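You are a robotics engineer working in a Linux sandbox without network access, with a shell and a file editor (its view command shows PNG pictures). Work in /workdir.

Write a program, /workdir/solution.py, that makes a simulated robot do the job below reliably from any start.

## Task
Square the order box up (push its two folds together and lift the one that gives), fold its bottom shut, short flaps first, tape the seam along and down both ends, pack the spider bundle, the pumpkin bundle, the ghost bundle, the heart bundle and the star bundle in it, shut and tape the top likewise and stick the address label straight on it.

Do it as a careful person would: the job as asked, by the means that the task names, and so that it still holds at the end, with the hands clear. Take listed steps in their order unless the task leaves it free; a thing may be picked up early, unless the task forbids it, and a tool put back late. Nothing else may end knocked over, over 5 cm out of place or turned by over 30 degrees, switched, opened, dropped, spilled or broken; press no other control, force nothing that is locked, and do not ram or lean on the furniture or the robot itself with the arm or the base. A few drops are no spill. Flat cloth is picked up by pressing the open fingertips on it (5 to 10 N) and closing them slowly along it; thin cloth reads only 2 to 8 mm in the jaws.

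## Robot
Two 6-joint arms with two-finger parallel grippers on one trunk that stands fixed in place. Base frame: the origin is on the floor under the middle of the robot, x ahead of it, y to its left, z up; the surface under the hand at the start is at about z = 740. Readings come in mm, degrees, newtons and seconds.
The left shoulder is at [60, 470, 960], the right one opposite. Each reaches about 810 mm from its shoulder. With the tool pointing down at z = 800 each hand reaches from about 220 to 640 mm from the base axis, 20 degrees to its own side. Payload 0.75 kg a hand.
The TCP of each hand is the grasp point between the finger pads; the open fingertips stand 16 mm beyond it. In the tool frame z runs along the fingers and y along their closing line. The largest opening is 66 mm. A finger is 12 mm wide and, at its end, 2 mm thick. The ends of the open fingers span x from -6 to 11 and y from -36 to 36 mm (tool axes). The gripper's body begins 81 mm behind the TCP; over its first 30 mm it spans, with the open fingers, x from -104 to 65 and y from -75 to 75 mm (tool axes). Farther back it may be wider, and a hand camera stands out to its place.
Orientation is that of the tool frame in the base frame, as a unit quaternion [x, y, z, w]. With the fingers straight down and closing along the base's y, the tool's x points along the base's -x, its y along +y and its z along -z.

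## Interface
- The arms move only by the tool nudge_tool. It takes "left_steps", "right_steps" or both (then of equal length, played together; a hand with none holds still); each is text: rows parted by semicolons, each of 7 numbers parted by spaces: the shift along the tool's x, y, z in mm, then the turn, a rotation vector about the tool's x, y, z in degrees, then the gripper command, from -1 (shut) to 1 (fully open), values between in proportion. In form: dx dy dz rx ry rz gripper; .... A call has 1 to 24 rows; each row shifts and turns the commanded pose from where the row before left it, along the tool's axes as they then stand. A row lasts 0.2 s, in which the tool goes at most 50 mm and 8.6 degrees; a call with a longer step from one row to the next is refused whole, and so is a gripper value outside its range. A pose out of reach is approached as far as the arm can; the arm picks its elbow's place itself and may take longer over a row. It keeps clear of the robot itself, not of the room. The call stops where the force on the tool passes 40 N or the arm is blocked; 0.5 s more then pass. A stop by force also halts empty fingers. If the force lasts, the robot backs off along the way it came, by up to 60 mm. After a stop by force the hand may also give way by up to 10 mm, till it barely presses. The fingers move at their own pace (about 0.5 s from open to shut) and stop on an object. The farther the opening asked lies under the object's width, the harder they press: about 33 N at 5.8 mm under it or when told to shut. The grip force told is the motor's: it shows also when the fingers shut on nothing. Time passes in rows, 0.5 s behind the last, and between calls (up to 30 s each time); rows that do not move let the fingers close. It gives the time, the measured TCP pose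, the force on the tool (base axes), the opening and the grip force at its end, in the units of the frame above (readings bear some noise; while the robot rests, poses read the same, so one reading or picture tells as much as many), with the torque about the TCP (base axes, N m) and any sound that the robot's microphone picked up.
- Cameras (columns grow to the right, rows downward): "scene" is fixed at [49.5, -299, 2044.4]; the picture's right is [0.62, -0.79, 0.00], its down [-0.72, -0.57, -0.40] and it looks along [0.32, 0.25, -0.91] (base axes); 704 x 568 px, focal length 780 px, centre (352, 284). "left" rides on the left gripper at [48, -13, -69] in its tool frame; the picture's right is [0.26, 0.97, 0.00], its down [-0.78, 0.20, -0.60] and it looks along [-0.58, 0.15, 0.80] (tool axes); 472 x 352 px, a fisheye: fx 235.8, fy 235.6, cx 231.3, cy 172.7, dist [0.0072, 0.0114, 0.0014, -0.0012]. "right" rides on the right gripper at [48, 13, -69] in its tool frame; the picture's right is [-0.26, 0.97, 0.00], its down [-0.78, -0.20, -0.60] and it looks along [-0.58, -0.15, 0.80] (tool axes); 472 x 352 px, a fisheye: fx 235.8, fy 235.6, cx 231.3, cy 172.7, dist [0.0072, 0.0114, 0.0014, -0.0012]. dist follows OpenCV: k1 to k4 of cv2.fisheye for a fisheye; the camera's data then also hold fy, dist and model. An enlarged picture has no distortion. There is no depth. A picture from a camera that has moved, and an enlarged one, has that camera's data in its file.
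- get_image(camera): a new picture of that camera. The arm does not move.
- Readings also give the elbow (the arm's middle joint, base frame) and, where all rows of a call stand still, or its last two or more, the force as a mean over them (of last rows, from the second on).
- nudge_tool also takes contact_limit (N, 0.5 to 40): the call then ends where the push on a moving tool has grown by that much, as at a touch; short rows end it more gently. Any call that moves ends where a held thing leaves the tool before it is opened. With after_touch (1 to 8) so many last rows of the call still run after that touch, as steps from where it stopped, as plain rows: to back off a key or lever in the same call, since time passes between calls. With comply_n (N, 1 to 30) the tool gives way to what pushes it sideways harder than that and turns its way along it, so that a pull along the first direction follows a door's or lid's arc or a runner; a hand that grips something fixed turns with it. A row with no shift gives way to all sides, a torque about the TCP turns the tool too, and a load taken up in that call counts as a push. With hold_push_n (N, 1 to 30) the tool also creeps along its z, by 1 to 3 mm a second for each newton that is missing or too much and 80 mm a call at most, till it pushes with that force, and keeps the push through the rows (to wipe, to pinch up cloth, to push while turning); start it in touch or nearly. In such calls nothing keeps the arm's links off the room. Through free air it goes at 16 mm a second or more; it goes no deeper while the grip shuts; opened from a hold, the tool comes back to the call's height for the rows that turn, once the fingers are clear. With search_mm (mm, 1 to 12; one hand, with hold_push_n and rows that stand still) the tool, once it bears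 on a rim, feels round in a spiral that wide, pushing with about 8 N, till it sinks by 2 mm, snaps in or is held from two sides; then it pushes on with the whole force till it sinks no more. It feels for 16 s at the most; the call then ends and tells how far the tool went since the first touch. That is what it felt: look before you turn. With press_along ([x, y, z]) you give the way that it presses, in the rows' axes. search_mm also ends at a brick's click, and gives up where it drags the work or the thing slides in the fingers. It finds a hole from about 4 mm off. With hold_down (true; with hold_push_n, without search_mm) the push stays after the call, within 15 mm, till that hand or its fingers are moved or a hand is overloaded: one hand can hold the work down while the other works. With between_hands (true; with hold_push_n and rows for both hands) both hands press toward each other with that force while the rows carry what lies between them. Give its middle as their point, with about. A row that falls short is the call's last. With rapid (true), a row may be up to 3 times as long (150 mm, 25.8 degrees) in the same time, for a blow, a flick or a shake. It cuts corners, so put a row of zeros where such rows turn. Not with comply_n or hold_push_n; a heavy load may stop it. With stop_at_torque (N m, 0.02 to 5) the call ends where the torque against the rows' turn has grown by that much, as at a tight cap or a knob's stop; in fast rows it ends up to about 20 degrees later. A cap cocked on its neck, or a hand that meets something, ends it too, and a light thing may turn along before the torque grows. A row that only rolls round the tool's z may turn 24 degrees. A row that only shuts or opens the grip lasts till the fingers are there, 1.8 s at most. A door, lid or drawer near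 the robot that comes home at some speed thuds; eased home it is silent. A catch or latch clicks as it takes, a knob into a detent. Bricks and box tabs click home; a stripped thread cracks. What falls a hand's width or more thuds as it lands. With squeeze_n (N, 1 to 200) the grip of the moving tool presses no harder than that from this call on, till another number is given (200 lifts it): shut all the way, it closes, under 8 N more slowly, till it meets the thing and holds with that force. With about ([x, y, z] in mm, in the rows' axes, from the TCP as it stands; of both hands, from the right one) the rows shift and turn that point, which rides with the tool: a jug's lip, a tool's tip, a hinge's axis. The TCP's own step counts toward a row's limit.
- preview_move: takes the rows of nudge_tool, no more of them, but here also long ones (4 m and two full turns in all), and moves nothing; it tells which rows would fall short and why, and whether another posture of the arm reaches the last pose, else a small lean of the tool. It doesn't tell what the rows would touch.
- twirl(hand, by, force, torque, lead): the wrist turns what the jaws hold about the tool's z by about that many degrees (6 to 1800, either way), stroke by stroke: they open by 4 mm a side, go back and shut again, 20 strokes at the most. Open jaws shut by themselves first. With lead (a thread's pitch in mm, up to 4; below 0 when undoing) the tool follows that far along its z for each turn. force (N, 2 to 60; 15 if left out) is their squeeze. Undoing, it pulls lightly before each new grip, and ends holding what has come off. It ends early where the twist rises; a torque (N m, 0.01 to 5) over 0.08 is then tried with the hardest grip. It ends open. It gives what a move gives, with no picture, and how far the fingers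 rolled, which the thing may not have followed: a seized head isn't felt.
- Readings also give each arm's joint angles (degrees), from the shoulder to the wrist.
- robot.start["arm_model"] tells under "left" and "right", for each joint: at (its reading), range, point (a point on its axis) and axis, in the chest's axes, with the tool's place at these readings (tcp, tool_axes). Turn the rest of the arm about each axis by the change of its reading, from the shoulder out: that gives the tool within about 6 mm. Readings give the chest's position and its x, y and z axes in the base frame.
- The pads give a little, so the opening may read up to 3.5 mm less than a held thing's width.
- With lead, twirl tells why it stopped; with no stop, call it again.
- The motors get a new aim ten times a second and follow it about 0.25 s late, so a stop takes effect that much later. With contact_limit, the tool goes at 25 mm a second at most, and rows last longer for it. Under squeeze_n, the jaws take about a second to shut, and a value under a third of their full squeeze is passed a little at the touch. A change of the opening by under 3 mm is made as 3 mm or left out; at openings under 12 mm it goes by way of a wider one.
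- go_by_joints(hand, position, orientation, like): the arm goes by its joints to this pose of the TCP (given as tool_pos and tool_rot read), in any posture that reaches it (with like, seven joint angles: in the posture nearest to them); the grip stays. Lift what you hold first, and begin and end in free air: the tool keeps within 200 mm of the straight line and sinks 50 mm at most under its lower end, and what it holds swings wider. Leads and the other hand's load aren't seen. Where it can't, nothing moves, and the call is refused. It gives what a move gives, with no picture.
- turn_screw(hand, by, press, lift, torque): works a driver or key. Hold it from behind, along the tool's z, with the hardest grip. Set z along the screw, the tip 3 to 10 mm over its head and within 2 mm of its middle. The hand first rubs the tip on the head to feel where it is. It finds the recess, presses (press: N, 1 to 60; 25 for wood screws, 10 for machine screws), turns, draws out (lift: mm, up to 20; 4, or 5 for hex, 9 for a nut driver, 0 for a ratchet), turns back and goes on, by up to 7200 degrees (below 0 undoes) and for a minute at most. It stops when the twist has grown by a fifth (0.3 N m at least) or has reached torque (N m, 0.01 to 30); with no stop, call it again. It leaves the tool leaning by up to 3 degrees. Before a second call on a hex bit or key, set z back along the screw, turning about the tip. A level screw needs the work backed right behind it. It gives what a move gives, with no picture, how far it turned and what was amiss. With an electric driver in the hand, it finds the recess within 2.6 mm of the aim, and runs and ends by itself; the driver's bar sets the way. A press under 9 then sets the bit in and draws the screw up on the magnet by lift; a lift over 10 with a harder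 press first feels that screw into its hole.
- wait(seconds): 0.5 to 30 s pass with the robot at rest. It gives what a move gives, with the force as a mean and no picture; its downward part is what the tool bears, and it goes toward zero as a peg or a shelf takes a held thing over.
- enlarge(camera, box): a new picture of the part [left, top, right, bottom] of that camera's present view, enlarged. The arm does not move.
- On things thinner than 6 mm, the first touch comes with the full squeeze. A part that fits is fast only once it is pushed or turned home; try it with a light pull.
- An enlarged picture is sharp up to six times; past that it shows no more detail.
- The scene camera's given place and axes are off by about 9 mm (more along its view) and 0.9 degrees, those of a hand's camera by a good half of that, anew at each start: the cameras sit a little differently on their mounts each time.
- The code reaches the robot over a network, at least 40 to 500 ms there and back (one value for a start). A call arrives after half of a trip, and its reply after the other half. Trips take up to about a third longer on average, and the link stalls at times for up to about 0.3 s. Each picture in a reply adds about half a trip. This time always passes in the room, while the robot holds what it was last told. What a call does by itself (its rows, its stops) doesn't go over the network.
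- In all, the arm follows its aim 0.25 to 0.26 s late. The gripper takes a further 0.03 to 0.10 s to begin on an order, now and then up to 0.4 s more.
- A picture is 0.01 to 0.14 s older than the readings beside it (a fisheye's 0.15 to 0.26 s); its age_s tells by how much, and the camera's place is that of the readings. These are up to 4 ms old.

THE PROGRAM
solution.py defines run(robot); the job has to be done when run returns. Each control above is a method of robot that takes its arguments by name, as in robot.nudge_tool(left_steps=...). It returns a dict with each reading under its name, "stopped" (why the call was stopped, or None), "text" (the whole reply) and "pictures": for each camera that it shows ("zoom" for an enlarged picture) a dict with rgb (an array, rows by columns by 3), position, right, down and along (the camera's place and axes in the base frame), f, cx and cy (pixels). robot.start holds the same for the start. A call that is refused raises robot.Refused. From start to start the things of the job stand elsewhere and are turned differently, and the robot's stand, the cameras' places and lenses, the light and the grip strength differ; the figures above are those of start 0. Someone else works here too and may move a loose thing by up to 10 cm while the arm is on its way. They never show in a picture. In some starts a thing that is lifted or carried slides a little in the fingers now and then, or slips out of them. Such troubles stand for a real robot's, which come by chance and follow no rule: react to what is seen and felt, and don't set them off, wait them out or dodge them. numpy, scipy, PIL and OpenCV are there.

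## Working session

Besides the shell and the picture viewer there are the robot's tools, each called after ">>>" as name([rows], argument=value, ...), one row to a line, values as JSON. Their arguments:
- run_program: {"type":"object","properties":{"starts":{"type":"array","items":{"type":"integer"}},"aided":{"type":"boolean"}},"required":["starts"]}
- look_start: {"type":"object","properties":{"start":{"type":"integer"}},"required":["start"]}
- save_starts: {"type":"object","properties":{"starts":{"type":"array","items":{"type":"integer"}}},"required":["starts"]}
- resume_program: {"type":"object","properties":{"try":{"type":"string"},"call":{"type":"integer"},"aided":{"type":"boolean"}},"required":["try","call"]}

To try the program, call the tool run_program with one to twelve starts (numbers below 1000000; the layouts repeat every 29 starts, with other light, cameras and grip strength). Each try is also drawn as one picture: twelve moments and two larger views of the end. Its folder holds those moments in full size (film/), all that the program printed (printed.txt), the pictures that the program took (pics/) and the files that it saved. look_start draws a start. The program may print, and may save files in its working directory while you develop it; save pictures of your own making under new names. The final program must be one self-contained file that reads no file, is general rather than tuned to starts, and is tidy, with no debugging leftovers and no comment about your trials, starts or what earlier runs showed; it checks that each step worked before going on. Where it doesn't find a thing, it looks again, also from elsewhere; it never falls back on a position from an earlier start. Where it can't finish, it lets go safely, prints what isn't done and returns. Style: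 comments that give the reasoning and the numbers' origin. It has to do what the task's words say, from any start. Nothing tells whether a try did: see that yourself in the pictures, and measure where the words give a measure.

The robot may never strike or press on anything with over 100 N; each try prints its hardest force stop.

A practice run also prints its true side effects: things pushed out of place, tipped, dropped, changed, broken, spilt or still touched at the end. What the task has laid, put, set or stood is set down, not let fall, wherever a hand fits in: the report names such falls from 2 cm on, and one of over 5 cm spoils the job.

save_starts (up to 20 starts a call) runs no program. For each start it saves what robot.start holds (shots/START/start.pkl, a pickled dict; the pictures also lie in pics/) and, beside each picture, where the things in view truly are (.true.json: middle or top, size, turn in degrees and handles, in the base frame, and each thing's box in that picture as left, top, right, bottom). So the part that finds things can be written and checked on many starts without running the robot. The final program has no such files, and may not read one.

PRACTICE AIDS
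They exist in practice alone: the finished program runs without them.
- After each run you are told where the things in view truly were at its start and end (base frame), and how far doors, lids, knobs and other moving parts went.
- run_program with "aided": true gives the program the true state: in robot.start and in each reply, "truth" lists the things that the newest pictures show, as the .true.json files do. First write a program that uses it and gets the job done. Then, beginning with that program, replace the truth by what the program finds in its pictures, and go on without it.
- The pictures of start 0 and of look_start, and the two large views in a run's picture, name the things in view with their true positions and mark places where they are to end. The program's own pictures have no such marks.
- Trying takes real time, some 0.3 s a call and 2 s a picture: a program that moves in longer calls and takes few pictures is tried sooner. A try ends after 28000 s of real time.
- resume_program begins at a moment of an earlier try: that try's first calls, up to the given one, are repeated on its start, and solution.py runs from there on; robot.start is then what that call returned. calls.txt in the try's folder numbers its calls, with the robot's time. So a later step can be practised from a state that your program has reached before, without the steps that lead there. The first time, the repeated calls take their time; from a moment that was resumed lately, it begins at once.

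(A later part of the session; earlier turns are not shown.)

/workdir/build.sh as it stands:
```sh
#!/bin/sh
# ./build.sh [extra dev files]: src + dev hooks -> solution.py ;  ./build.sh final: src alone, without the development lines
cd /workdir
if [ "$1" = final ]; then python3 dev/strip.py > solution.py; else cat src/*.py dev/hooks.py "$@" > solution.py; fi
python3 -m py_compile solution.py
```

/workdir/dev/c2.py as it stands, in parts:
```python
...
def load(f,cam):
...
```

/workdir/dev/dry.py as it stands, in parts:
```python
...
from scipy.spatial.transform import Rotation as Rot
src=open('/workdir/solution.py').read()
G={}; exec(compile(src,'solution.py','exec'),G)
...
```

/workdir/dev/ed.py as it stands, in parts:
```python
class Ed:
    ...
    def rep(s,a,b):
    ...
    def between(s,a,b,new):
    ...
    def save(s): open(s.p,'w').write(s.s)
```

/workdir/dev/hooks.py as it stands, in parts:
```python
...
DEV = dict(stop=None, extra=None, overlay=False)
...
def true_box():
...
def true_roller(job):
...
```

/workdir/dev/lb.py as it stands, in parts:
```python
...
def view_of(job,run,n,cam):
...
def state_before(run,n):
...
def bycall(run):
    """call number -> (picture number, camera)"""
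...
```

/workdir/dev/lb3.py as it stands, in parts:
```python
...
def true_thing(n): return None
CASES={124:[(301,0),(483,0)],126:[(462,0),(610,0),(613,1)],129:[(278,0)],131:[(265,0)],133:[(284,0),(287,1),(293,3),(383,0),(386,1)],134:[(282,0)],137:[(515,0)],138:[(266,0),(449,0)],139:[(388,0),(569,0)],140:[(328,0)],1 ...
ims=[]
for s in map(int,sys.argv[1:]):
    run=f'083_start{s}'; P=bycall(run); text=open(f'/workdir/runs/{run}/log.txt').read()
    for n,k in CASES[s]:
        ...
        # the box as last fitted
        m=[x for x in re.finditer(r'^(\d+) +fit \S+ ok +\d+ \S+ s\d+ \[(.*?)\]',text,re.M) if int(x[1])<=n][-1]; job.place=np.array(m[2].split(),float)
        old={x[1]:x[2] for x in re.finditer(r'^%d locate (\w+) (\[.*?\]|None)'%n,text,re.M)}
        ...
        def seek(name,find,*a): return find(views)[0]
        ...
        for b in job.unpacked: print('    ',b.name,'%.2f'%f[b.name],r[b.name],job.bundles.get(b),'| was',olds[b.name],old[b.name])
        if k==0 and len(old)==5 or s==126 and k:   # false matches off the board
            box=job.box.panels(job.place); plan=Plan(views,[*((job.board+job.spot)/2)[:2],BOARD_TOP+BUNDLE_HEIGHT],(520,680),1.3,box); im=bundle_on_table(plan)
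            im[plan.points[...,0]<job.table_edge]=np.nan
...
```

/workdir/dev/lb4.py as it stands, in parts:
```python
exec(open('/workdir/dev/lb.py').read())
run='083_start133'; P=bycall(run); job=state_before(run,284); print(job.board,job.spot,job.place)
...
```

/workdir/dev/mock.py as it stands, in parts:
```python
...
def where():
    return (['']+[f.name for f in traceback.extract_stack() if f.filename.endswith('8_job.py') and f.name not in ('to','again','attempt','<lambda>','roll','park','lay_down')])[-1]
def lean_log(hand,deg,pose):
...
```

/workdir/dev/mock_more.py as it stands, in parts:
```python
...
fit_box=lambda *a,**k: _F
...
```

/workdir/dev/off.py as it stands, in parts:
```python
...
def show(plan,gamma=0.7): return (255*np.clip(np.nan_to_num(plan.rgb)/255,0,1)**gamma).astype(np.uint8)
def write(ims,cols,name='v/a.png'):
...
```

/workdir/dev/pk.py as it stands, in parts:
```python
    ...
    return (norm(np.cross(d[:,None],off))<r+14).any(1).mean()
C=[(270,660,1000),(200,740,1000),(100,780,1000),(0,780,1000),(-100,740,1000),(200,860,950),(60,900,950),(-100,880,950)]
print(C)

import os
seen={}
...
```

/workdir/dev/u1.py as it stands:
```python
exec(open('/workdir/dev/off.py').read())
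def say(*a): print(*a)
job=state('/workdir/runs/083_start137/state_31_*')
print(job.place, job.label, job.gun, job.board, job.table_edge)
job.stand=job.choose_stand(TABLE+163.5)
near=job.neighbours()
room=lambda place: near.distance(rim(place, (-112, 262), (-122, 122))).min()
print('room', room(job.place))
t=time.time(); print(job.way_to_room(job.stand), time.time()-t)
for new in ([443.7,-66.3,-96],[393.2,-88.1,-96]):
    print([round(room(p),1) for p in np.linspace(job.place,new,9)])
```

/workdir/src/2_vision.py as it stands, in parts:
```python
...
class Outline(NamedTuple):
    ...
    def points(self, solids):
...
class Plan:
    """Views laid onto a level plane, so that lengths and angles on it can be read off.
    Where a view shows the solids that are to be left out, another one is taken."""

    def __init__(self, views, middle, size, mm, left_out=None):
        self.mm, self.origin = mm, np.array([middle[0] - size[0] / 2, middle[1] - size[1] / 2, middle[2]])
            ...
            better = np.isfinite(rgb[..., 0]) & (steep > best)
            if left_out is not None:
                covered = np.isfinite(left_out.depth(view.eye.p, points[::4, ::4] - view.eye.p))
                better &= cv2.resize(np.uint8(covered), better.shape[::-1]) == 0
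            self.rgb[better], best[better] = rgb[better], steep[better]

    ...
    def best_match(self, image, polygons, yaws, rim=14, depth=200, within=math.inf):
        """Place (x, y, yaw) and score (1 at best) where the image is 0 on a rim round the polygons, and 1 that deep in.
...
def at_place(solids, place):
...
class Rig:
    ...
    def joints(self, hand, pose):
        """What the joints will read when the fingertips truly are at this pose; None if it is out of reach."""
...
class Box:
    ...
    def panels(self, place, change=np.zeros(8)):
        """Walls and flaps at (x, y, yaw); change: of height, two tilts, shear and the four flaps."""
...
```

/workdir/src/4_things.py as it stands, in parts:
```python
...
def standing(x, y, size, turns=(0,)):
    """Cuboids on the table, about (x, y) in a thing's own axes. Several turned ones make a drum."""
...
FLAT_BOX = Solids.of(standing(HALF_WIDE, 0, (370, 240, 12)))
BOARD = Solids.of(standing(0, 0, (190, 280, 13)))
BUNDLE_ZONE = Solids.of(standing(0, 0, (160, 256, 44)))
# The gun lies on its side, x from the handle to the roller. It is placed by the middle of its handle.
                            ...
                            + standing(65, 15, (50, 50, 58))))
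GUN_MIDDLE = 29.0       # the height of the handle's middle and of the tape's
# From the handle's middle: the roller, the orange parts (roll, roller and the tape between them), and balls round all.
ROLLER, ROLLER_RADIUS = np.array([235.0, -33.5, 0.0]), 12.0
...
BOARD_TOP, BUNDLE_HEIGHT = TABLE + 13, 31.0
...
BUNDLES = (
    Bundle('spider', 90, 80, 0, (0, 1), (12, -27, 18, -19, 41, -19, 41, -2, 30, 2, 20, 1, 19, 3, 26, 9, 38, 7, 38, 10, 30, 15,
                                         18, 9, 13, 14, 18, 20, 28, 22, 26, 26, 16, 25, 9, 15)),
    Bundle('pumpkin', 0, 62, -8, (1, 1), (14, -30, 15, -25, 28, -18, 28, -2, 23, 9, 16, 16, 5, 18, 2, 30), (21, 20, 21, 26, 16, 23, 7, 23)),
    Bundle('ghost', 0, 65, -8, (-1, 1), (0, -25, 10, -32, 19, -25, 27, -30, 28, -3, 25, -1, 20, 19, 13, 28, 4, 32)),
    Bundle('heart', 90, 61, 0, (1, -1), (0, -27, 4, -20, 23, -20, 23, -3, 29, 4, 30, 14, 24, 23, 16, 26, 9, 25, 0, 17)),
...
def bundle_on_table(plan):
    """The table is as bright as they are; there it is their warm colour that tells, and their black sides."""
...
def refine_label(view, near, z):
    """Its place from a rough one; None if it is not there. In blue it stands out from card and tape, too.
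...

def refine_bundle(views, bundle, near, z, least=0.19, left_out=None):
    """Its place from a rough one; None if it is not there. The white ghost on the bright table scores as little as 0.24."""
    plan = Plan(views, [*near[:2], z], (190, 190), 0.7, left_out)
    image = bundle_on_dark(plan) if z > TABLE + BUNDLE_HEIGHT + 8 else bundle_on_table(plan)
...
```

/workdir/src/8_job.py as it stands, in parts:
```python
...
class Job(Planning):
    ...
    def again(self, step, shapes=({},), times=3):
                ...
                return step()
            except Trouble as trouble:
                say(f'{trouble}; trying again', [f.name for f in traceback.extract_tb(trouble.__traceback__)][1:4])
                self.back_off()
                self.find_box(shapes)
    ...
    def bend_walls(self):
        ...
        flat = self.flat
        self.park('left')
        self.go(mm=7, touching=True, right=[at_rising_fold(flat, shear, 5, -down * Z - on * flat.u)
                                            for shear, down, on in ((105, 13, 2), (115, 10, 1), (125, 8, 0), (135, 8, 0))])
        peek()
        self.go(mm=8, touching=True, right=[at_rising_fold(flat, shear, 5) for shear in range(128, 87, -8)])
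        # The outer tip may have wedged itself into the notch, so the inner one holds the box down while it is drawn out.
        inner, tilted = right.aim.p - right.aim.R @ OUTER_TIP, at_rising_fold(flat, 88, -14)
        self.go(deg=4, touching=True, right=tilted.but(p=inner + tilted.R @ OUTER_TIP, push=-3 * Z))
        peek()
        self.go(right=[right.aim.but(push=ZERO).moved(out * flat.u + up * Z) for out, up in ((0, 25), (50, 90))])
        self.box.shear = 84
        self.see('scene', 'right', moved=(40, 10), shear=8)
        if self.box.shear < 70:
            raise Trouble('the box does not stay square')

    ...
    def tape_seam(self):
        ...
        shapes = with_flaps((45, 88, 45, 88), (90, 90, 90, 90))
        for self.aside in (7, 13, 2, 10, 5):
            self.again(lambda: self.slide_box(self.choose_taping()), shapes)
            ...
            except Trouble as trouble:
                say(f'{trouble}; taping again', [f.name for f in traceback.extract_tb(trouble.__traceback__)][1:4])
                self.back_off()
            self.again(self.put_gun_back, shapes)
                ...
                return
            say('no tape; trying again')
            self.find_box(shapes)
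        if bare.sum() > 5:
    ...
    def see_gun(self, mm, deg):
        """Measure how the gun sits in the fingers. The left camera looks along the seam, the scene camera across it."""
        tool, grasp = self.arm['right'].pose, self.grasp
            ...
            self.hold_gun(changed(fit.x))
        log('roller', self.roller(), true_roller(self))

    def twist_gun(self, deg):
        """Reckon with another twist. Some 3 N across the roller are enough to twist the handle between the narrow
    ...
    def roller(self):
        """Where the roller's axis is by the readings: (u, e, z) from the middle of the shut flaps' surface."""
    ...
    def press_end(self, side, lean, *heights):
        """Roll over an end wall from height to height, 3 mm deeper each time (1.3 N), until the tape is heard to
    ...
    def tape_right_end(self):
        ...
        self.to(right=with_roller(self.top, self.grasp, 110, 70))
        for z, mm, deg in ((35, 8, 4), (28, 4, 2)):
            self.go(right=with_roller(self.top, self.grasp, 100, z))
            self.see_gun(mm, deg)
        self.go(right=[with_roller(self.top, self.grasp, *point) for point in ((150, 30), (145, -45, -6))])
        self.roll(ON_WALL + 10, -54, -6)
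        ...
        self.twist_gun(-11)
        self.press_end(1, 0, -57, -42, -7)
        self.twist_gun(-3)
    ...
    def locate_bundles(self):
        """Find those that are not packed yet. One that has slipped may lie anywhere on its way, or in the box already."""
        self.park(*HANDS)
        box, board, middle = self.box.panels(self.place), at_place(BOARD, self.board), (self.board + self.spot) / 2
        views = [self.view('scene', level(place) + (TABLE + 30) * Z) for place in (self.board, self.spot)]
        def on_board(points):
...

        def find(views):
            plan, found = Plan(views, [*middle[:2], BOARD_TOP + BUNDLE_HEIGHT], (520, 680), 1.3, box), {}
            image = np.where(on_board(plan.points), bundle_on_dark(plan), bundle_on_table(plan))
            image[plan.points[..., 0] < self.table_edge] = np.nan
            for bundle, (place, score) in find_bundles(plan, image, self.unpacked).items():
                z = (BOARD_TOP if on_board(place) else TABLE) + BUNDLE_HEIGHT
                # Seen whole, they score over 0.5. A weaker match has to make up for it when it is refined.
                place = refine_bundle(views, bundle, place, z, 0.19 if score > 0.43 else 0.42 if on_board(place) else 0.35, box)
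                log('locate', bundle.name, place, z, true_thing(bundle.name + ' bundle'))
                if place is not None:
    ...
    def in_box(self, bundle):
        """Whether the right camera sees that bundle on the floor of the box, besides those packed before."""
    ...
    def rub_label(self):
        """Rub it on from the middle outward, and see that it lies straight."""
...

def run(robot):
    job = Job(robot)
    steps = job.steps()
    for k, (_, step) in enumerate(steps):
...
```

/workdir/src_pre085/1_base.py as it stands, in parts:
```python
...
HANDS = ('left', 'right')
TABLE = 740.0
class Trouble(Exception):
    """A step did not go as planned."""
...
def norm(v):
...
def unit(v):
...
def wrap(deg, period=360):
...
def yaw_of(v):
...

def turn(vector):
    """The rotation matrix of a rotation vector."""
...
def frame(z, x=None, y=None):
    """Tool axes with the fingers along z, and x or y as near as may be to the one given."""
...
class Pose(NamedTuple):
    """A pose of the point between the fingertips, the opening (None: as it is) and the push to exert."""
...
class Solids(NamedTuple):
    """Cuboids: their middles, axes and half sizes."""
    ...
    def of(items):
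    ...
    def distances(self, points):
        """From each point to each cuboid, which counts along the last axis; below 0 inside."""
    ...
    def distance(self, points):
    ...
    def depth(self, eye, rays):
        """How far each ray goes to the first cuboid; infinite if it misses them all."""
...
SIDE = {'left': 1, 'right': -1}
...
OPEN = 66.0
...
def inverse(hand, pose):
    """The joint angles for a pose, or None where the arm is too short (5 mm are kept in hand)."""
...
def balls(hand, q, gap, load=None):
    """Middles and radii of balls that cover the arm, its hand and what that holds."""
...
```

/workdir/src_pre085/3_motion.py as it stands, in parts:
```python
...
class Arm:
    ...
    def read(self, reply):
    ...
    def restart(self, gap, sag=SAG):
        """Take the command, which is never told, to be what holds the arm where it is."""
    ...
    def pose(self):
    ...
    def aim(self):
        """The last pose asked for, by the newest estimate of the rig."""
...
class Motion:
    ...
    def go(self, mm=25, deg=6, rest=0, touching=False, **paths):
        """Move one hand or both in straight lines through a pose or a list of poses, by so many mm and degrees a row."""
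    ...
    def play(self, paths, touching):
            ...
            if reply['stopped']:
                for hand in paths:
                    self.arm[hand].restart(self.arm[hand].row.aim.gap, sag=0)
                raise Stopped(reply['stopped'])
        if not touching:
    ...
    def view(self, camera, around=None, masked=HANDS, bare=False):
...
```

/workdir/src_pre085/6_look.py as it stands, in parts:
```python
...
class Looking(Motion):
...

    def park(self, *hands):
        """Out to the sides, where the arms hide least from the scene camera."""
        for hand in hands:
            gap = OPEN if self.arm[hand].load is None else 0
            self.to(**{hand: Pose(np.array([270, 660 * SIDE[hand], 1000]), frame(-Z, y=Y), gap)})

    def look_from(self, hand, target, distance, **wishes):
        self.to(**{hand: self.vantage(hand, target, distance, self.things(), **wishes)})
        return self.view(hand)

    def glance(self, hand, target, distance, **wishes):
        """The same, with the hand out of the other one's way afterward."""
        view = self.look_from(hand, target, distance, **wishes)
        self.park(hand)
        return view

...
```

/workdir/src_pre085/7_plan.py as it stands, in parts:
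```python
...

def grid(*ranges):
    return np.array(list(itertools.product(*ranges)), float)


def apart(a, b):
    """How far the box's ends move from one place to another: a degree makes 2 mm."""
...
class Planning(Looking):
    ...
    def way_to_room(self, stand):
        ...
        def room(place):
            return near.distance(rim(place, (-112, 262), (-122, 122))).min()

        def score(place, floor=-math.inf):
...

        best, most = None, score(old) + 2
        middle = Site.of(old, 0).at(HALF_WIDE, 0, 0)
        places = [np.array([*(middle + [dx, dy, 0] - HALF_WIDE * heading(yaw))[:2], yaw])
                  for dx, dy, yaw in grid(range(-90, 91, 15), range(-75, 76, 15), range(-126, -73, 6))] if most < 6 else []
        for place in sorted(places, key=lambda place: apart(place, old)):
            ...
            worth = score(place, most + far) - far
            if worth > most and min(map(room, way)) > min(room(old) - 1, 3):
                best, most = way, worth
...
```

```bash
cd /workdir; python3 - <<'E'
exec(open('/workdir/dev/ed.py').read())
Ed('2_vision.py').rep('''    Where a view shows the solids that are to be left out, another one is taken."""

    def __init__(self, views, middle, size, mm, left_out=None):''','''    What lies in or behind the screen, as one view sees it, is left to the others."""

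    def __init__(self, views, middle, size, mm, screen=None):''').rep('''            if left_out is not None:
                covered = np.isfinite(left_out.depth(view.eye.p, points[::4, ::4] - view.eye.p))
                better &= cv2.resize(np.uint8(covered), better.shape[::-1]) == 0
''','''            if screen is not None:
                better &= screen.depth(view.eye.p, points - view.eye.p) > 1
''').save()
Ed('4_things.py').rep("least=0.19, left_out=None):","least=0.19, screen=None):").rep("0.7, left_out)","0.7, screen)").rep('''BOARD = Solids.of(standing(0, 0, (190, 280, 13)))
''','''OPEN_BOX = Solids.of(standing(0, 0, (235, 165, 170)))
BOARD = Solids.of(standing(0, 0, (190, 280, 13)))
''').save()
Ed('8_job.py').rep("box, board, middle = self.box.panels(self.place), at_place","box, board, middle = at_place(OPEN_BOX, self.place), at_place").rep('''                # Seen whole, they score over 0.5. A weaker match has to make up for it when it is refined.
                place = refine_bundle(views, bundle, place, z, 0.19 if score > 0.43 else 0.42 if on_board(place) else 0.35, box)
''','''                # Seen whole, they score over 0.5, and the bare table under 0.25.
                # A match in between has to make up for it when it is refined.
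                place = refine_bundle(views, bundle, place, z, 0.19 if score > 0.43 else 0.4, box) if score > 0.27 else None
''').save()
Ed('6_look.py').between('''    def park(self, *hands):''','''    def look_from(''','''    def park(self, *hands):
        """Out to the sides, and farther back if the arm would still hide some of the table from the scene camera."""
        eye = self.overview.told.p
        rays = unit(grid(range(280, 621, 20), range(-560, 381, 20), [TABLE + 50]) - eye)

        def hidden(hand, pose):
            middles, radii = self.arm[hand].balls(self.rig.joints(hand, pose), OPEN, bare=True)
            return (norm(np.cross(rays[:, None], middles - eye)) < radii + 14).any(1).mean()

        for hand in hands:
            gap = OPEN if self.arm[hand].load is None else 0
            poses = [Pose(np.array([x, y * SIDE[hand], 1000]), frame(-Z, y=Y), gap) for x, y in ((270, 660), (190, 740), (90, 770))]
            self.to(**{hand: min(poses, key=lambda pose: max(hidden(hand, pose), 0.04))})

''').save()
s=open('/workdir/src/7_plan.py').read()
g='''def grid(*ranges):
    return np.array(list(itertools.product(*ranges)), float)


'''
assert g in s; open('/workdir/src/7_plan.py','w').write(s.replace(g,''))
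Ed('1_base.py').rep("def turn(vector):",g+"def turn(vector):").save()
E
sed -i 's/box=job.box.panels(job.place); plan/box=at_place(OPEN_BOX,job.place); plan/; s/r={a\[1\]:a\[3\] for a in L if a\[0\]==.refine.}/r={b.name:"-" for b in BUNDLES}|{a[1]:a[3] for a in L if a[0]=="refine"}/; s/(610,0),(613,1)\]/(610,0),(613,1),(616,2),(622,4)]/' dev/lb3.py
python3 dev/lb3.py 126 > /tmp/a.txt 2>&1 & python3 dev/lb3.py 138 124 > /tmp/b.txt 2>&1; wait; cat /tmp/a.txt /tmp/b.txt | sed 's/array//g'
python3 - <<'E'
s=open('/workdir/dev/pk.py').read()
s=s.replace("C=[(270,660,1000),(200,740,1000),(100,780,1000),(0,780,1000),(-100,740,1000),(200,860,950),(60,900,950),(-100,880,950)]","C=[(270,660,1000),(190,740,1000),(90,770,1000)]")
s=s[:s.index('import os')]+'''
for st in range(1000,1020):
    eye=np.array(json.load(open(f'/workdir/shots/{st}/pics/000_scene.json'))['position']); out=[]
    for hand in HANDS:
        h=[hidden(hand,Pose(np.array([x,y*SIDE[hand],z],float),frame(-Z,y=Y)),eye) for x,y,z in C]
        out.append(' '.join(' --' if v is None else '%3.0f'%(100*v) for v in h))
    print('%3d'%st,eye.round(),' | '.join(out))
for x,y,z in C: print(inverse('left',Pose(np.array([x,y,z],float),frame(-Z,y=Y))))
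'''
exec(s)
E
```

```text
126 462 ['zoom', 'zoom']
     spider 0.70 0.74 (([315.8, 162.4,  90. ]), 784.0) | was 0.70 [315.8 162.4  90. ]
     pumpkin 0.75 0.77 (([407.5, 116.9,  90. ]), 784.0) | was 0.75 [407.5 116.9  90. ]
     ghost 0.76 0.79 (([408.1, 208.5,  90. ]), 784.0) | was 0.76 [408.1 208.5  90. ]
     heart 0.82 0.82 (([501.7, 114.3,  90. ]), 784.0) | was 0.81 [501.7 114.3  90. ]
     star 0.80 0.82 (([503.7, 208.5,  90. ]), 784.0) | was 0.79 [503.7 208.5  90. ]
     false ['0.09/0.20', '0.11/0.23', '0.11/0.26', '0.12/0.07', '0.10/0.11']
126 610 ['zoom', 'zoom']
     heart 0.24 - None | was 0.31 None
     star 0.82 0.82 (([503.7, 209.2,  90. ]), 784.0) | was 0.81 [503.7 209.2  90. ]
126 613 ['zoom', 'zoom', 'left']
     heart 0.23 - None | was 0.26 None
     star 0.69 0.71 (([501.7, 209.2,  90. ]), 784.0) | was 0.68 [501.8 209.2  90. ]
     false ['0.17/0.20', '0.23/0.31', '0.22/0.32', '0.23/0.33', '0.25/0.28']
126 616 ['zoom', 'zoom', 'left', 'left']
     heart 0.23 - None | was 0.32 None
     star 0.69 0.71 (([501.7, 209.2,  90. ]), 784.0) | was 0.68 [501.8 209.2  90. ]
     false ['0.19/0.21', '0.23/0.31', '0.22/0.32', '0.23/0.33', '0.25/0.28']
126 622 ['zoom', 'zoom', 'left', 'left', 'left', 'left']
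     heart 0.28 0.33 None | was 0.32 None
     star 0.73 0.75 (([503.1, 208.5,  90. ]), 784.0) | was 0.73 [502.4 208.5  90. ]
     false ['0.19/0.24', '0.27/0.32', '0.25/0.30', '0.28/0.33', '0.32/0.31']
138 266 ['zoom', 'zoom']
     spider 0.63 0.68 (([315.8, 255.1,  95. ]), 784.0) | was 0.62 [315.8 255.1  95. ]
     pumpkin 0.71 0.74 (([412.7, 216.7,  95. ]), 784.0) | was 0.71 [412.7 216.7  95. ]
     ghost 0.74 0.78 (([402.9, 310.3,  95. ]), 784.0) | was 0.74 [402.9 310.3  95. ]
     heart 0.74 0.78 (([505.6, 225.2,  95. ]), 784.0) | was 0.74 [505.6 225.2  95. ]
     star 0.75 0.80 (([498.5, 319.5,  95. ]), 784.0) | was 0.74 [498.5 319.5  95. ]
     false ['0.18/0.15', '0.18/0.17', '0.17/0.16', '0.18/0.14', '0.22/0.15']
138 449 ['zoom', 'zoom']
     star 0.67 0.74 (([323. ,  -0.5, 147. ]), 771.0) | was 0.60 [323.   -0.5 147. ]
124 301 ['zoom', 'zoom']
     spider 0.61 0.64 (([526.6,  89.9, 270. ]), 784.0) | was 0.60 [526.6  89.9 270. ]
     pumpkin 0.73 0.75 (([434.2, 138. , 268. ]), 784.0) | was 0.72 [434.2 138.  268. ]
     ghost 0.69 0.72 (([434.2,  44.4, 270. ]), 784.0) | was 0.69 [434.2  44.4 270. ]
     heart 0.78 0.79 (([341.3, 139.3, 270. ]), 784.0) | was 0.78 [341.3 139.3 270. ]
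     star 0.78 0.79 (([338.7,  45.7, 270. ]), 784.0) | was 0.78 [338.7  45.7 270. ]
     false ['0.12/0.13', '0.13/0.14', '0.12/0.13', '0.13/0.15', '0.15/0.16']
124 483 ['zoom', 'zoom']
     star 0.74 0.78 (([430.3,  47. , 255. ]), 784.0) | was 0.74 [430.3  47.  255. ]
[(270, 660, 1000), (190, 740, 1000), (90, 770, 1000)]
1000 [ 429.  314. 1689.]   0   0   0 |   0   0   0
1001 [ 212.   86. 1779.]   0   0   0 |   0   0   0
1002 [ 101.  358. 1857.]   0   0   0 |   0   0   0
1003 [ 196.  141. 1800.]   0   0   0 |   0   0   0
1004 [ 349.  316. 1738.]   0   0   0 |   0   0   0
1005 [ 241.   37. 1779.]   0   0   0 |   0   0   0
1006 [ 278.    9. 1768.]   0   0   0 |   0   0   0
1007 [ 241. -103. 1782.]   0   0   0 |   0   0   0
1008 [  26.  167. 2038.]   0   0   0 |   0   0   0
1009 [ 325.  200. 1746.]   0   0   0 |   0   0   0
1010 [ 160.  -28. 1751.]   0   0   0 |   0   0   0
1011 [  96.  260. 1734.]   0   0   0 |   0   0   0
1012 [ 320.   11. 1751.]   0   0   0 |   0   0   0
1013 [ 308.  -37. 1792.]   0   0   0 |   0   0   0
1014 [ -13.   57. 2050.]   0   0   0 |   0   0   0
1015 [ 248. -303. 1716.]   0   0   0 |   0   0   0
1016 [ 264. -131. 1718.]   0   0   0 |   0   0   0
1017 [ 138.  171. 1735.]   0   0   0 |   0   0   0
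1018 [ 368.  238. 1754.]   0   0   0 |   0   0   0
1019 [ 380.  551. 1562.]   0   0   0 |   0   0   0
[-42.1 -13.7 113.3  -0.   80.4 -42.1]
[-64.3 -10.6 110.2  -0.   80.4 -64.3]
[-84.3 -10.2 109.9  -0.   80.4 -84.3]
```

```bash
cd /workdir; cat > dev/lb1.py <<'E'
exec(open('/workdir/dev/lb.py').read())
def log(*a): print('   ',*a)
run='083_start126'; job=state_before(run,600); P=bycall(run); text=open(f'/workdir/runs/{run}/log.txt').read()
m=[x for x in re.finditer(r'^(\d+) +fit \S+ ok +\d+ \S+ s\d+ \[(.*?)\]',text,re.M) if int(x[1])<=613][-1]; print(job.place,m[2]); job.place=np.array(m[2].split(),float)
calls=[c for c in P if c<=622][-6:]; views=[view_of(job,run,*P[c]) for c in calls]
box=at_place(OPEN_BOX,job.place); ims=[]
for vs in (views[:2],views[:3],views,views[2:3],views[3:4],views[4:5],views[5:6]):
    plan=Plan(vs,[400,-20,BOARD_TOP+BUNDLE_HEIGHT],(200,200),0.9,box)
    im=bundle_on_table(plan); ims+= [show(plan)]; ims.append(np.repeat((255*np.nan_to_num(im,nan=.5)).astype(np.uint8)[...,None],3,2))
    print(vs[-1].eye.p, plan.best_match(im,[BUNDLES[3].outline],range(0,360,5),rim=4,depth=4))
write(ims,6)
E
python3 dev/lb1.py
```

```text
[ 397.8 -188.6  -91.3]  397.2 -188.9  -91.8
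[ 171.  -304.2 1697.2] (array([396.3, -30.9,  30. ]), 0.1735709011554718)
[ 336.9  233.6 1097.1] (array([396.3, -29.1,  30. ]), 0.2339496910572052)
[ 429.3  234.1 1095.1] (array([396.3, -30.9,  30. ]), 0.28444498777389526)
[ 336.9  233.6 1097.1] (array([397.2, -18.3, 190. ]), 0.6700748205184937)
[ 336.   358.  1096.9] (array([396.3, -12.9, 190. ]), 0.5903807878494263)
[ 335.7  115.7 1097.4] (array([397.2, -21.9, 190. ]), 0.6495866179466248)
[ 429.3  234.1 1095.1] (array([400.8, -18.3, 190. ]), 0.6159061193466187)
```

View /workdir/v/a.png

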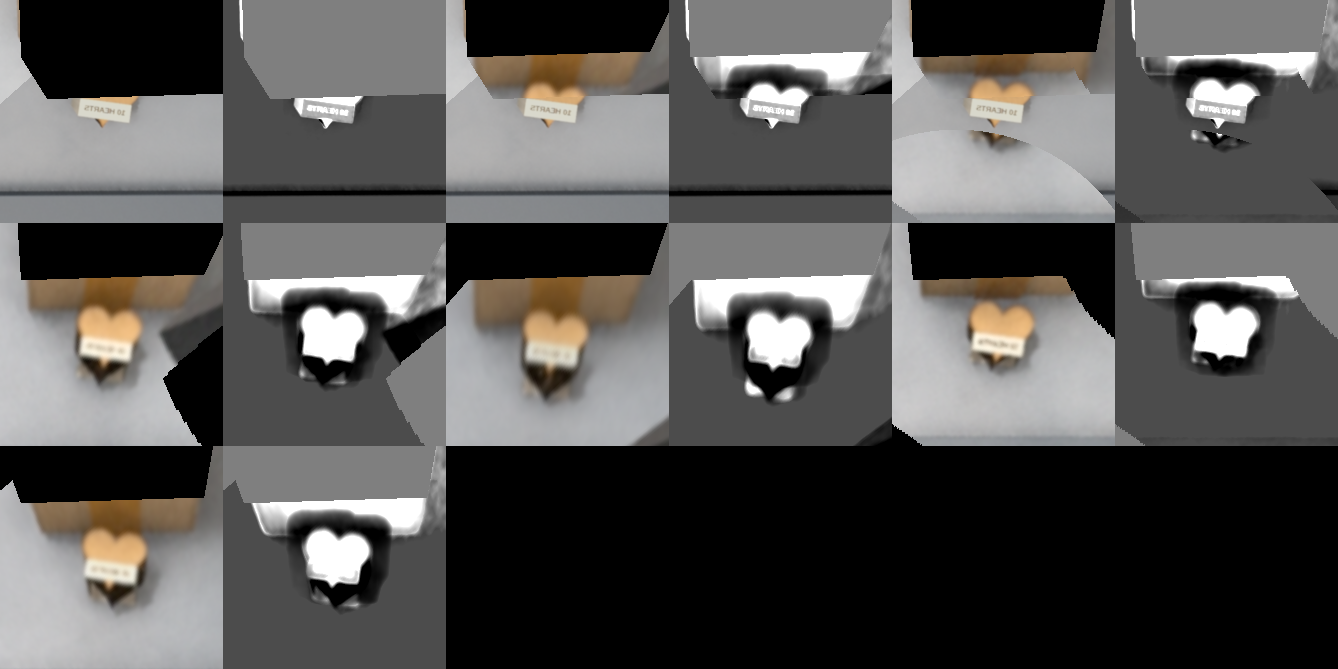

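```bash
cd /workdir; python3 - <<'E'
exec(open('/workdir/dev/ed.py').read())
Ed('8_job.py').rep('''        def find(views):
            plan, found =''','''        def find(views):
            """A hand's view is used alone: it would not join up with others on a top that lies lower than the plan."""
            views = views if views[-1].camera == 'scene' else views[-1:]
            plan, found =''').rep('''# Seen whole, they score over 0.5, and the bare table under 0.25.
                # A match in between has to make up for it when it is refined.''','''# Seen whole, they score over 0.5, and other things mostly under 0.3.
                # A match in between has to make up for it when it is refined.''').rep("0.19 if score > 0.43 else 0.4, box) if score > 0.27","0.19 if score > 0.45 else 0.42, box) if score > 0.3").save()
E
sed -i 's/        if k==0 and len(old)==5 or s==126 and k: /        if s==133: job.board=np.array([385.,205.,80.])\n        if k and s==126: \n            views=views[-1:] /; s/(613,1),(616,2),(622,4)/(613,1),(616,2),(619,3),(622,4)/' dev/lb3.py; sed -i "s/^        views=\[view_of/        if s==133: job.board=np.array([385.,205.,80.])\n        views=[view_of/" dev/lb3.py
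python3 dev/lb3.py 126 > /tmp/a.txt 2>&1 & python3 dev/lb3.py 133 > /tmp/b.txt 2>&1; wait; cat /tmp/a.txt /tmp/b.txt | sed 's/array//g'
```

```text
126 462 ['zoom', 'zoom']
     spider 0.70 0.74 (([315.8, 162.4,  90. ]), 784.0) | was 0.70 [315.8 162.4  90. ]
     pumpkin 0.75 0.77 (([407.5, 116.9,  90. ]), 784.0) | was 0.75 [407.5 116.9  90. ]
     ghost 0.76 0.79 (([408.1, 208.5,  90. ]), 784.0) | was 0.76 [408.1 208.5  90. ]
     heart 0.82 0.82 (([501.7, 114.3,  90. ]), 784.0) | was 0.81 [501.7 114.3  90. ]
     star 0.80 0.82 (([503.7, 208.5,  90. ]), 784.0) | was 0.79 [503.7 208.5  90. ]
126 610 ['zoom', 'zoom']
     heart 0.24 - None | was 0.31 None
     star 0.82 0.82 (([503.7, 209.2,  90. ]), 784.0) | was 0.81 [503.7 209.2  90. ]
126 613 ['zoom', 'zoom', 'left']
     heart 0.66 0.64 (([399.2, -28.1, 190. ]), 771.0) | was 0.26 None
     star 0.69 0.71 (([501.7, 209.2,  90. ]), 784.0) | was 0.68 [501.8 209.2  90. ]
     false ['0.16/0.17', '0.14/0.17', '0.16/0.17', '0.17/0.15', '0.19/0.17']
126 616 ['zoom', 'zoom', 'left', 'left']
     heart 0.58 0.54 (([399.2, -28.5, 188. ]), 771.0) | was 0.32 None
     star 0.28 - None | was 0.68 [501.8 209.2  90. ]
     false ['0.16/0.14', '0.18/0.10', '0.17/0.17', '0.19/0.21', '0.20/0.15']
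126 619 ['zoom', 'zoom', 'left', 'left', 'left']
     heart 0.63 0.63 (([399.9, -27.8, 188. ]), 771.0) | was 0.32 None
     star 0.67 0.69 (([503. , 209.8,  90. ]), 784.0) | was 0.68 [501.8 209.2  90. ]
     false ['0.12/0.14', '0.15/0.16', '0.15/0.16', '0.14/0.17', '0.15/0.18']
126 622 ['zoom', 'zoom', 'left', 'left', 'left', 'left']
     heart 0.60 0.59 (([400.3, -28.8, 188. ]), 771.0) | was 0.32 None
     star 0.73 0.75 (([503.1, 208.5,  90. ]), 784.0) | was 0.73 [502.4 208.5  90. ]
     false ['0.12/0.19', '0.16/0.16', '0.15/0.24', '0.17/0.21', '0.19/0.13']
133 284 ['zoom', 'zoom']
     spider 0.16 - None | was 0.24 None
     pumpkin 0.24 - None | was 0.27 None
     ghost 0.14 - None | was 0.38 None
     heart 0.18 - None | was 0.31 None
     star 0.35 0.40 None | was 0.39 None
133 287 ['zoom', 'zoom', 'left']
     spider 0.46 0.47 (([359.9, 121.3, 172. ]), 784.0) | was 0.42 None
     pumpkin 0.64 0.66 (([419. , 205.2, 170. ]), 784.0) | was 0.64 [417.1 201.  176. ]
     ghost 0.54 0.57 (([327.3, 218.2, 173. ]), 784.0) | was 0.63 None
     heart 0.59 0.71 (([433.9, 296.8, 172. ]), 784.0) | was 0.66 [434.9 294.8 172. ]
     star 0.25 - None | was 0.48 [343.9 306.8 184. ]
133 293 ['zoom', 'zoom', 'left', 'left', 'left']
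     spider 0.51 0.56 (([359.2, 120.7, 172. ]), 784.0) | was 0.50 [358. 113. 172.]
     pumpkin 0.61 0.64 (([419. , 204.5, 170. ]), 784.0) | was 0.62 [418.5 194.8 164. ]
     ghost 0.59 0.64 (([327.4, 218.2, 172. ]), 784.0) | was 0.62 None
     heart 0.27 - None | was 0.68 [431.3 292.  176. ]
     star 0.25 - None | was 0.61 [341.2 308.2 176. ]
133 383 ['zoom', 'zoom']
     ghost 0.17 - None | was 0.38 None
     heart 0.21 - None | was 0.31 None
     star 0.35 0.40 None | was 0.47 None
133 386 ['zoom', 'zoom', 'left']
     ghost 0.54 0.58 (([327.3, 218.2, 171. ]), 784.0) | was 0.62 [323.4 209.8 164. ]
     heart 0.64 0.69 (([433.9, 296.8, 172. ]), 784.0) | was 0.65 [434.8 293.4 172. ]
     star 0.22 - None | was 0.45 [346.  302.6 172. ]
```

```bash
cd /workdir; python3 - <<'E'
exec(open('/workdir/dev/ed.py').read())
Ed('3_motion.py').rep('''                for hand in paths:
                    self.arm[hand].restart(self.arm[hand].row.aim.gap, sag=0)
''','''                # A stop sets the commands of both arms to where they are.
                for arm in self.arm.values():
                    arm.restart(arm.row.aim.gap, sag=0)
''').save()
Ed('7_plan.py').rep("min(room(old) - 1, 3)","min(room(old) - 3, 3)").save()
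Ed('8_job.py').rep("in (7, 13, 2, 10, 5):","in (7, 2, 12, 5, 9):").rep("self.press_end(1, 0, -57, -42, -7)","self.press_end(1, 0, -60, -46, -7)").rep('''        """Measure how the gun sits in the fingers. The left camera looks along the seam, the scene camera across it."""''',
'''        """Measure how the gun sits in the fingers; gives the share of its outline that shows.
        The left camera looks along the seam, the scene camera across it."""''').rep('''        log('roller', self.roller(), true_roller(self))
''','''        log('roller', self.roller(), true_roller(self))
        return fit.share
''').rep('''        for z, mm, deg in ((35, 8, 4), (28, 4, 2)):
            self.go(right=with_roller(self.top, self.grasp, 100, z))
            self.see_gun(mm, deg)
''','''        shares = []
        for z, mm, deg in ((35, 8, 4), (28, 4, 2)):
            self.go(right=with_roller(self.top, self.grasp, 100, z))
            shares.append(self.see_gun(mm, deg))
        if max(shares) < 0.08:
            raise Trouble('the gun has not swung down in the fingers')
''').between('''        self.park('left')
        views = self.box_views('scene')
        fit_box(self.rig, self.box, views, moved=(10, 4))''','''

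def run(robot):''','''        self.park('left')

        def find(views):
            """The rubbing may have pushed the box along."""
            fit_box(self.rig, self.box, views[-1:], moved=(30, 8))
            site = label_site(self.top)
            seen = refine_label(views[-1], np.r_[site.c[:2], yaw_of(site.u)], site.c[2])
            return seen, seen is not None

        seen = self.seek('label on the box', find, True, 'right', label.c, self.box_views('scene'))
        say('label', seen, self.place, true_thing('address label'), true_box())
        if abs(wrap(seen[2] - self.place[2], 180)) > 6:
            raise Trouble('the label does not lie straight on the box')
''').save()
E
python3 dev/u1.py; grep -h gunfit runs/083_start*/log.txt | awk '{print $5}' | tr '\n' ' '; cat dev/mock_more.py; grep -n "^[0-9]* label \[" runs/083_start*/log.txt | tail -30 | cut -c1-140
```

```text
[469.7 -54.9 -69.8] [ 646. -332.    0.] [ 330. -434.   -6.] [429. 201. -87.] 238.5
place choose_stand [ 350. -110.  -35.] room 21 ease 18
room -3.6668161993558215
room [469.7 -54.9 -69.8] -7.6668161993558215 (array([443.4, -65.7, -96. ]), np.float64(-3.0))
[[469.7 -54.9 -69.8]
 [466.5 -56.3 -73.1]
 [463.2 -57.6 -76.4]
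 [459.9 -59.  -79.7]
 [456.6 -60.3 -82.9]
 [453.3 -61.7 -86.2]
 [450.  -63.  -89.5]
 [446.7 -64.4 -92.7]
 [443.4 -65.7 -96. ]] 0.3881857395172119
[np.float64(-3.7), np.float64(-5.0), np.float64(-5.0), np.float64(-5.0), np.float64(9.9), np.float64(27.4), np.float64(45.1), np.float64(43.6), np.float64(39.9)]
[np.float64(-3.7), np.float64(-5.0), np.float64(-5.0), np.float64(11.9), np.float64(35.2), np.float64(33.6), np.float64(29.2), np.float64(22.8), np.float64(12.9)]
0.74 0.68 0.77 0.68 0.71 0.78 0.61 0.77 0.69 0.56 0.75 0.67 0.76 0.76 0.66 0.56 0.58 0.57 0.61 0.60 0.70 0.69 0.78 0.67 0.78 0.78 0.70 0.57 0.48 0.48 0.51 0.50 0.65 0.54 0.52 0.69 0.62 0.56 0.65 0.54 0.57 0.66 0.65 0.51 0.40 0.63 0.51 0.57 0.69 0.58 0.58 0.17 0.11 0.13 0.59 0.51 0.68 0.64 0.57 0.59 0.52 0.49 0.56 0.00 0.00 0.00 0.60 0.57 0.67 0.62 0.62 0.69 0.88 0.85 0.81 0.85 0.86 0.80 0.54 0.61 0.55 0.59 0.58 0.64 0.59 0.61 0.64 0.54 0.56 0.65 0.77 0.68 0.65 0.72 0.74 0.71 def _loc(self):
    self.park(*HANDS)
    for b in self.unpacked: self.bundles[b]=self.true_bundles[b.name],BOARD_TOP+BUNDLE_HEIGHT
Job.locate_bundles=_loc
class _F: good=True
fit_box=lambda *a,**k: _F
Job.tape_at=lambda self,views,spots: np.full(len(spots),0.0 if STEP==5 else 1.0)
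_open=Job.open_folds
def _of(self,*a):
    try: _open(self,*a)
    except Trouble as e:
        if 'did not give' not in str(e): raise
        self.box.shear=25; self.go(right=self.arm['right'].aim.moved(80*Z))
Job.open_folds=_of
Job.again=lambda self,step,*a,**k: step()
Job.find_box=lambda *a: None
def _bo(self): raise
Job.back_off=_bo
Job.see_label=lambda self: 0.0
_lr=Job.lead_roller
def _l(self,*a):
    r=_lr(self,*a); self.heard='rip'; return r
Job.lead_roller=_l
runs/083_start133/log.txt:872:786 label [414.6 -34.2 132.9] 0.33
runs/083_start134/log.txt:688:649 label [ 586.8 -320.5    1.5] 0.69
runs/083_start134/log.txt:689:649 label [ 586.8 -320.5    1.5] None
runs/083_start134/log.txt:702:667 label [ 613.6 -281.1   13.5] 0.15
runs/083_start134/log.txt:720:685 label [419.5 -36.6 128. ] 0.85
runs/083_start134/log.txt:721:685 label [419.5 -36.6 128. ] [389.2 -62.7 -52.8] None 
runs/083_start137/log.txt:1263:1092 label [ 644.1 -331.8    0.8] 0.76
runs/083_start137/log.txt:1264:1092 label [ 644.1 -331.8    0.8] None
runs/083_start137/log.txt:1295:1128 label [421.1 -67.2 128.9] 0.88
runs/083_start137/log.txt:1296:1128 label [421.1 -67.2 128.9] [388.  -94.1 -51.1] None 
runs/083_start138/log.txt:710:663 label [ 611.9 -195.2  -18.8] 0.71
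runs/083_start138/log.txt:711:663 label [ 611.9 -195.2  -18.8] None
runs/083_start138/log.txt:740:696 label [374.6  -2.6 132.7] 0.80
runs/083_start138/log.txt:741:696 label [374.6  -2.6 132.7] [346.9 -31.1 -46.5] None 
runs/083_start139/log.txt:857:785 label [ 610.1 -295.2   -6. ] 0.69
runs/083_start139/log.txt:858:785 label [ 610.1 -295.2   -6. ] None
runs/083_start139/log.txt:889:821 label [424.5 -38.2 128.3] 0.83
runs/083_start139/log.txt:890:821 label [424.5 -38.2 128.3] [391.1 -61.4 -51.7] None 
runs/083_start140/log.txt:715:691 label [ 594.4 -339.8   12. ] 0.75
runs/083_start140/log.txt:716:691 label [ 594.4 -339.8   12. ] None
runs/083_start140/log.txt:746:726 label [414.2 -66.1 135.9] 0.87
runs/083_start140/log.txt:747:726 label [414.2 -66.1 135.9] [387.5 -97.1 -44.1] None 
runs/083_start143/log.txt:989:880 label [ 695.6 -247.8  -14.2] 0.73
runs/083_start143/log.txt:990:880 label [ 695.6 -247.8  -14.2] None
runs/083_start143/log.txt:1019:913 label [428.5 -49.9 126.5] 0.84
runs/083_start143/log.txt:1020:913 label [428.5 -49.9 126.5] [395.  -75.7 -53.5] None 
runs/083_start144/log.txt:681:646 label [ 613.7 -244.4   -5.2] 0.72
runs/083_start144/log.txt:682:646 label [ 613.7 -244.4   -5.2] None
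runs/083_start144/log.txt:712:681 label [429.6 -34.5 119.7] 0.87
runs/083_start144/log.txt:713:681 label [429.6 -34.5 119.7] [396.6 -53.8 -60.3] None 
```

```bash
cd /workdir; cat >> dev/u1.py <<'E'
r2=lambda place: near.distance(rim(place, (-112, 262), (-122, 122),TABLE+30)).min()
for new in ([443.4,-65.7,-96],[393.2,-88.1,-96]):
    print([round(float(r2(p)),1) for p in np.linspace(job.place,new,9)])
print(near.distances(rim(np.linspace(job.place,[443.4,-65.7,-96],9)[1], (-112, 262), (-122, 122))).min(0))
E
python3 dev/u1.py | tail -3; grep -n "STOP\|room\|trying" runs/083_start137/log.txt | head -12 | cut -c1-220
```

```text
[-3.7, -6.6, -11.5, -6.9, 10.1, 27.6, 45.5, 44.1, 40.5]
[-3.7, -9.4, -10.8, 11.9, 35.2, 33.6, 29.2, 22.8, 12.9]
[145.2  12.4  25.9  40.9  94.1  54.6  48.2  34.   34.1 116.5  61.1  -5.   70.4]
30:31 place choose_stand [ 350. -110.  -35.] room 21 ease 18
31:31 room [469.7 -54.9 -69.8] -7.6668161993558215 None
36:38   STOP stopped in row 3 (right hand): the force on the tool passed its limit at 40 N (the readings are from after the stop); the commanded pose is now the me
38:38 stopped in row 3 (right hand): the force on the tool passed its limit at 40 N (the readings are from after the stop); the commanded pose is now the measured one; trying again ['attempt', 'open_folds', 'set_stop']
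57:53 room [469.9 -55.5 -69.8] -8.123598704456413 (array([443.7, -66.3, -96. ]), np.float64(-3.0))
58:55 attempt/make_room l [352 -14 843] err [ 0.7 -5.4  8.1] F [-5  8 -1] w 0 q [59 50 49 -3 80  2]
59:56 attempt/make_room r [ 543 -254  850] err [-1.5  2.8 11.1] F [-7 -2  0] w 0 q [25 40 66  0 70  4]
61:60 attempt/make_room l [349  -6 762] err [-2.9  2.3 -2.2] F [0 0 2] w 0 q [59 55 56 -2 69  1] | r [ 545 -258  764] err [ 0.5 -0.6  0.3] F [1 1 1] w 0 q [24 47 70  1 59  2]
62:61 attempt/make_room l [349  26 747] err [-8.8 -2.4 -1.7] F [ 1 -9  5] w 0 q [57 50 68 -1 62  1] | r [ 426 -283  751] err [ 4.8 -2.7  1.7] F [8 3 5] w 0 q [ 27  30 107   1  38   3]
63:62 attempt/make_room l [357  31 829] err [-1.4  2.5 -5.5] F [-1  1 -2] w 0 q [56 43 64 -2 73  1] | r [ 419 -282  836] err [-2.4 -1.7 -3. ] F [ 0 -1 -3] w 0 q [ 28  20 105   1  52   3]
65:65 room [461.7 -43.9 -79.5] -10.952331075091323 (array([393.2, -88.1, -96. ]), np.float64(4.858433964059472))
66:66 attempt/make_room l [351  24 832] err [-2.   2.  -2.7] F [-2  4  0] w 0 q [57 43 64 -2 73  1]
```

```bash
cd /workdir; python3 - <<'E'
exec(open('/workdir/dev/ed.py').read())
Ed('7_plan.py').rep('''            return near.distance(rim(place, (-112, 262), (-122, 122))).min()
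''','''            """Taken at two heights, so that it also tells how deep the box is in a tall thing."""
            return min(near.distance(rim(place, (-112, 262), (-122, 122), TABLE + z)).min() for z in (5, 30))
''').rep('''        best, most = None, score(old) + 2
''','''        best, most = None, score(old) + 2
        # The neighbours are drawn some 10 mm too large, so a box that lies against one may brush along it.
        narrowest = -14 if room(old) < 0 else min(room(old) - 1, 3)
''').rep("min(map(room, way)) > min(room(old) - 3, 3)","min(map(room, way)) > narrowest").save()
E
python3 dev/u1.py | sed -n 3,5p; sed -i 's/^Job.see_label=/Job.seek=lambda self,name,*a: self.place\nJob.see_label=/' dev/mock_more.py; grep -n "seek" dev/mock.py; (timeout 280 python3 dev/mock.py 21 17 10 > /tmp/a.txt 2>&1 & timeout 280 python3 dev/mock.py 0 5 8 > /tmp/b.txt 2>&1; wait); cut -c1-200 /tmp/a.txt /tmp/b.txt | tail -50
```

```text
room -3.6668161993558215
room [469.7 -54.9 -69.8] -7.6668161993558215 (array([443.4, -65.7, -96. ]), np.float64(-3.0))
[[469.7 -54.9 -69.8]
21  rows 3498 27s 1/bend_walls/r/lean=3 4/lead_roller/arms=-11 12/lead_roller/arms=-10 13/lay_label/arms=-15
17  rows 3570 26s 4/lead_roller/arms=-9 6/carry_open_box/l/lean=3 11/carry_open_box/l/lean=3 12/lead_roller/arms=-8 13/lay_label/arms=-32
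10  rows 3530 23s 4/lead_roller/arms=-13 12/lead_roller/arms=-13 13/lay_label/arms=-32
0  rows 3539 21s 4/lead_roller/arms=-10 12/lead_roller/arms=-10 13/lay_label/arms=-33
5  rows 3503 27s 4/lead_roller/arms=-3 12/lead_roller/arms=-3 13/lay_label/arms=-25
8  rows 3753 29s 4/hold_flaps/l/lean=4 4/tape_along/l/lean=3 4/lead_roller/arms=-16 6/carry_open_box/l/lean=5 11/carry_open_box/l/lean=5 12/tape_along/l/lean=3 12/lead_roller/arms=-16 13/lay_label/arm
```

```bash
cd /workdir; python3 - <<'E'
exec(open('/workdir/dev/ed.py').read())
Ed('8_job.py').rep('''                say(f'{trouble}; trying again', [f.name for f in traceback.extract_tb(trouble.__traceback__)][1:4])
''','''                print(f'Trying again, because {trouble}.')
                log(f'{trouble}; trying again', [f.name for f in traceback.extract_tb(trouble.__traceback__)][1:4])
''').rep('''                say(f'{trouble}; taping again', [f.name for f in traceback.extract_tb(trouble.__traceback__)][1:4])
''','''                print(f'Putting the gun back, because {trouble}.')
                log(f'{trouble}; taping again', [f.name for f in traceback.extract_tb(trouble.__traceback__)][1:4])
''').rep('''            say('no tape; trying again')
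''','''            print(f'The tape is missing at {bare.sum()} of {len(bare)} spots.')
''').rep('''        except Trouble as trouble:
            print(f'Stopped, because''','''        except Exception as trouble:        # whatever it is, the hands must not be left holding or pushing
            print(f'Stopped, because''').save()
E
./build.sh final; wc solution.py; python3 - <<'E'
import ast,re,collections
src=open('/workdir/solution.py').read(); t=ast.parse(src)
names=collections.Counter(re.findall(r'[A-Za-z_]\w*',re.sub(r'#.*','',src)))
for n in ast.walk(t):
    if isinstance(n,(ast.FunctionDef,ast.ClassDef)) and names[n.name]<2: print('unused def',n.name)
for n in t.body:
    if isinstance(n,ast.Assign):
        for x in ast.walk(n):
            if isinstance(x,ast.Name) and isinstance(x.ctx,ast.Store) and names[x.id]<2: print('unused const',x.id)
    if isinstance(n,(ast.Import,ast.ImportFrom)):
        for a in n.names:
            if names[a.asname or a.name]<2: print('unused import',a.name)
import builtins
glob_={x.id for n in t.body if not isinstance(n,(ast.FunctionDef,ast.ClassDef)) for x in ast.walk(n) if isinstance(x,ast.Name) and isinstance(x.ctx,ast.Store)}|{n.name for n in t.body if isinstance(n,(ast.FunctionDef,ast.ClassDef))}|{a.asname or a.name for n in t.body if isinstance(n,(ast.Import,ast.ImportFrom)) for a in n.names}|set(dir(builtins))
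tops=[n for n in t.body if isinstance(n,ast.FunctionDef)]+[m for n in t.body if isinstance(n,ast.ClassDef) for m in n.body if isinstance(m,ast.FunctionDef)]
for f in tops:
    st={x.id for x in ast.walk(f) if isinstance(x,ast.Name) and isinstance(x.ctx,ast.Store)}|{x.arg for x in ast.walk(f) if isinstance(x,ast.arg)}|{x.name for x in ast.walk(f) if isinstance(x,(ast.ExceptHandler,ast.FunctionDef)) and x is not f and x.name}
    ld={x.id for x in ast.walk(f) if isinstance(x,ast.Name) and isinstance(x.ctx,ast.Load)}
    if st-ld-{'_','self'}: print(f.name,'unused',st-ld-{'_','self'})
    if ld-st-glob_: print(f.name,'UNDEFINED',ld-st-glob_)
print(collections.Counter(len(l)//10*10 for l in src.split('\n') if len(l)>=130))
print(re.findall(r'\n\n\n\n',src))
E
grep -n -i "trial\|start [0-9]\|earlier\|runs\b\|tried\|truth\|true_\|debug" solution.py | head -20
```

```text
  2618  17286 135978 solution.py
unused def run
unused const GUN_MIDDLE
Counter({130: 26, 140: 7, 150: 1})
[]
578:    """The box's shape. Its x runs along the long walls and its z toward the end that is being worked on.
```

```bash
cd /workdir; python3 - <<'E'
exec(open('/workdir/dev/ed.py').read())
Ed('4_things.py').rep('''GUN_MIDDLE = 29.0       # the height of the handle's middle and of the tape's
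''','').save()
E
grep -n GUN_MIDDLE -r dev/*.py src | head; cat > dev/lb5.py <<'E'
exec(open('/workdir/dev/lb.py').read())
def log(*a): print('   ',*a)
true_thing=true_box=lambda *a:None
run='083_start126'; job=state_before(run,600); P=bycall(run)
v=view_of(job,run,*P[693]); job.glance=lambda *a,**k:v; print(job.in_box(BUNDLES[3]))
job.unpacked=list(BUNDLES[2:]); print(job.in_box(BUNDLES[2]))
for s,n in ((134,685),(143,913)):
    run=f'083_start{s}'; job=state_before(run,n); P=bycall(run); v=view_of(job,run,*P[n])
    job.park=job.to=job.go=lambda *a,**k:None; job.box_views=lambda *a:[v]; job.rub_label()
E
python3 dev/lb5.py; cat dev/s.py; cat > dev/sv.py <<'E'
DEV['stop'] = 0
def _x(job):
    job.packing, job.spot = job.choose_packing(); job.place = job.packing; job.locate_bundles()
    print('board', job.board.round(), true_thing('picking board'), [(b.name, p.round(), z) for b, (p, z) in job.bundles.items()][:2], [a.pose.p.round() for a in job.arm.values()])
DEV['extra'] = _x
E
./build.sh dev/sv.py
```

```text
DEV['times']=9Traceback (most recent call last):
  File "/workdir/dev/lb5.py", line 5, in <module>
    v=view_of(job,run,*P[693]); job.glance=lambda *a,**k:v; print(job.in_box(BUNDLES[3]))
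                       ~^^^^^
KeyError: 693
```

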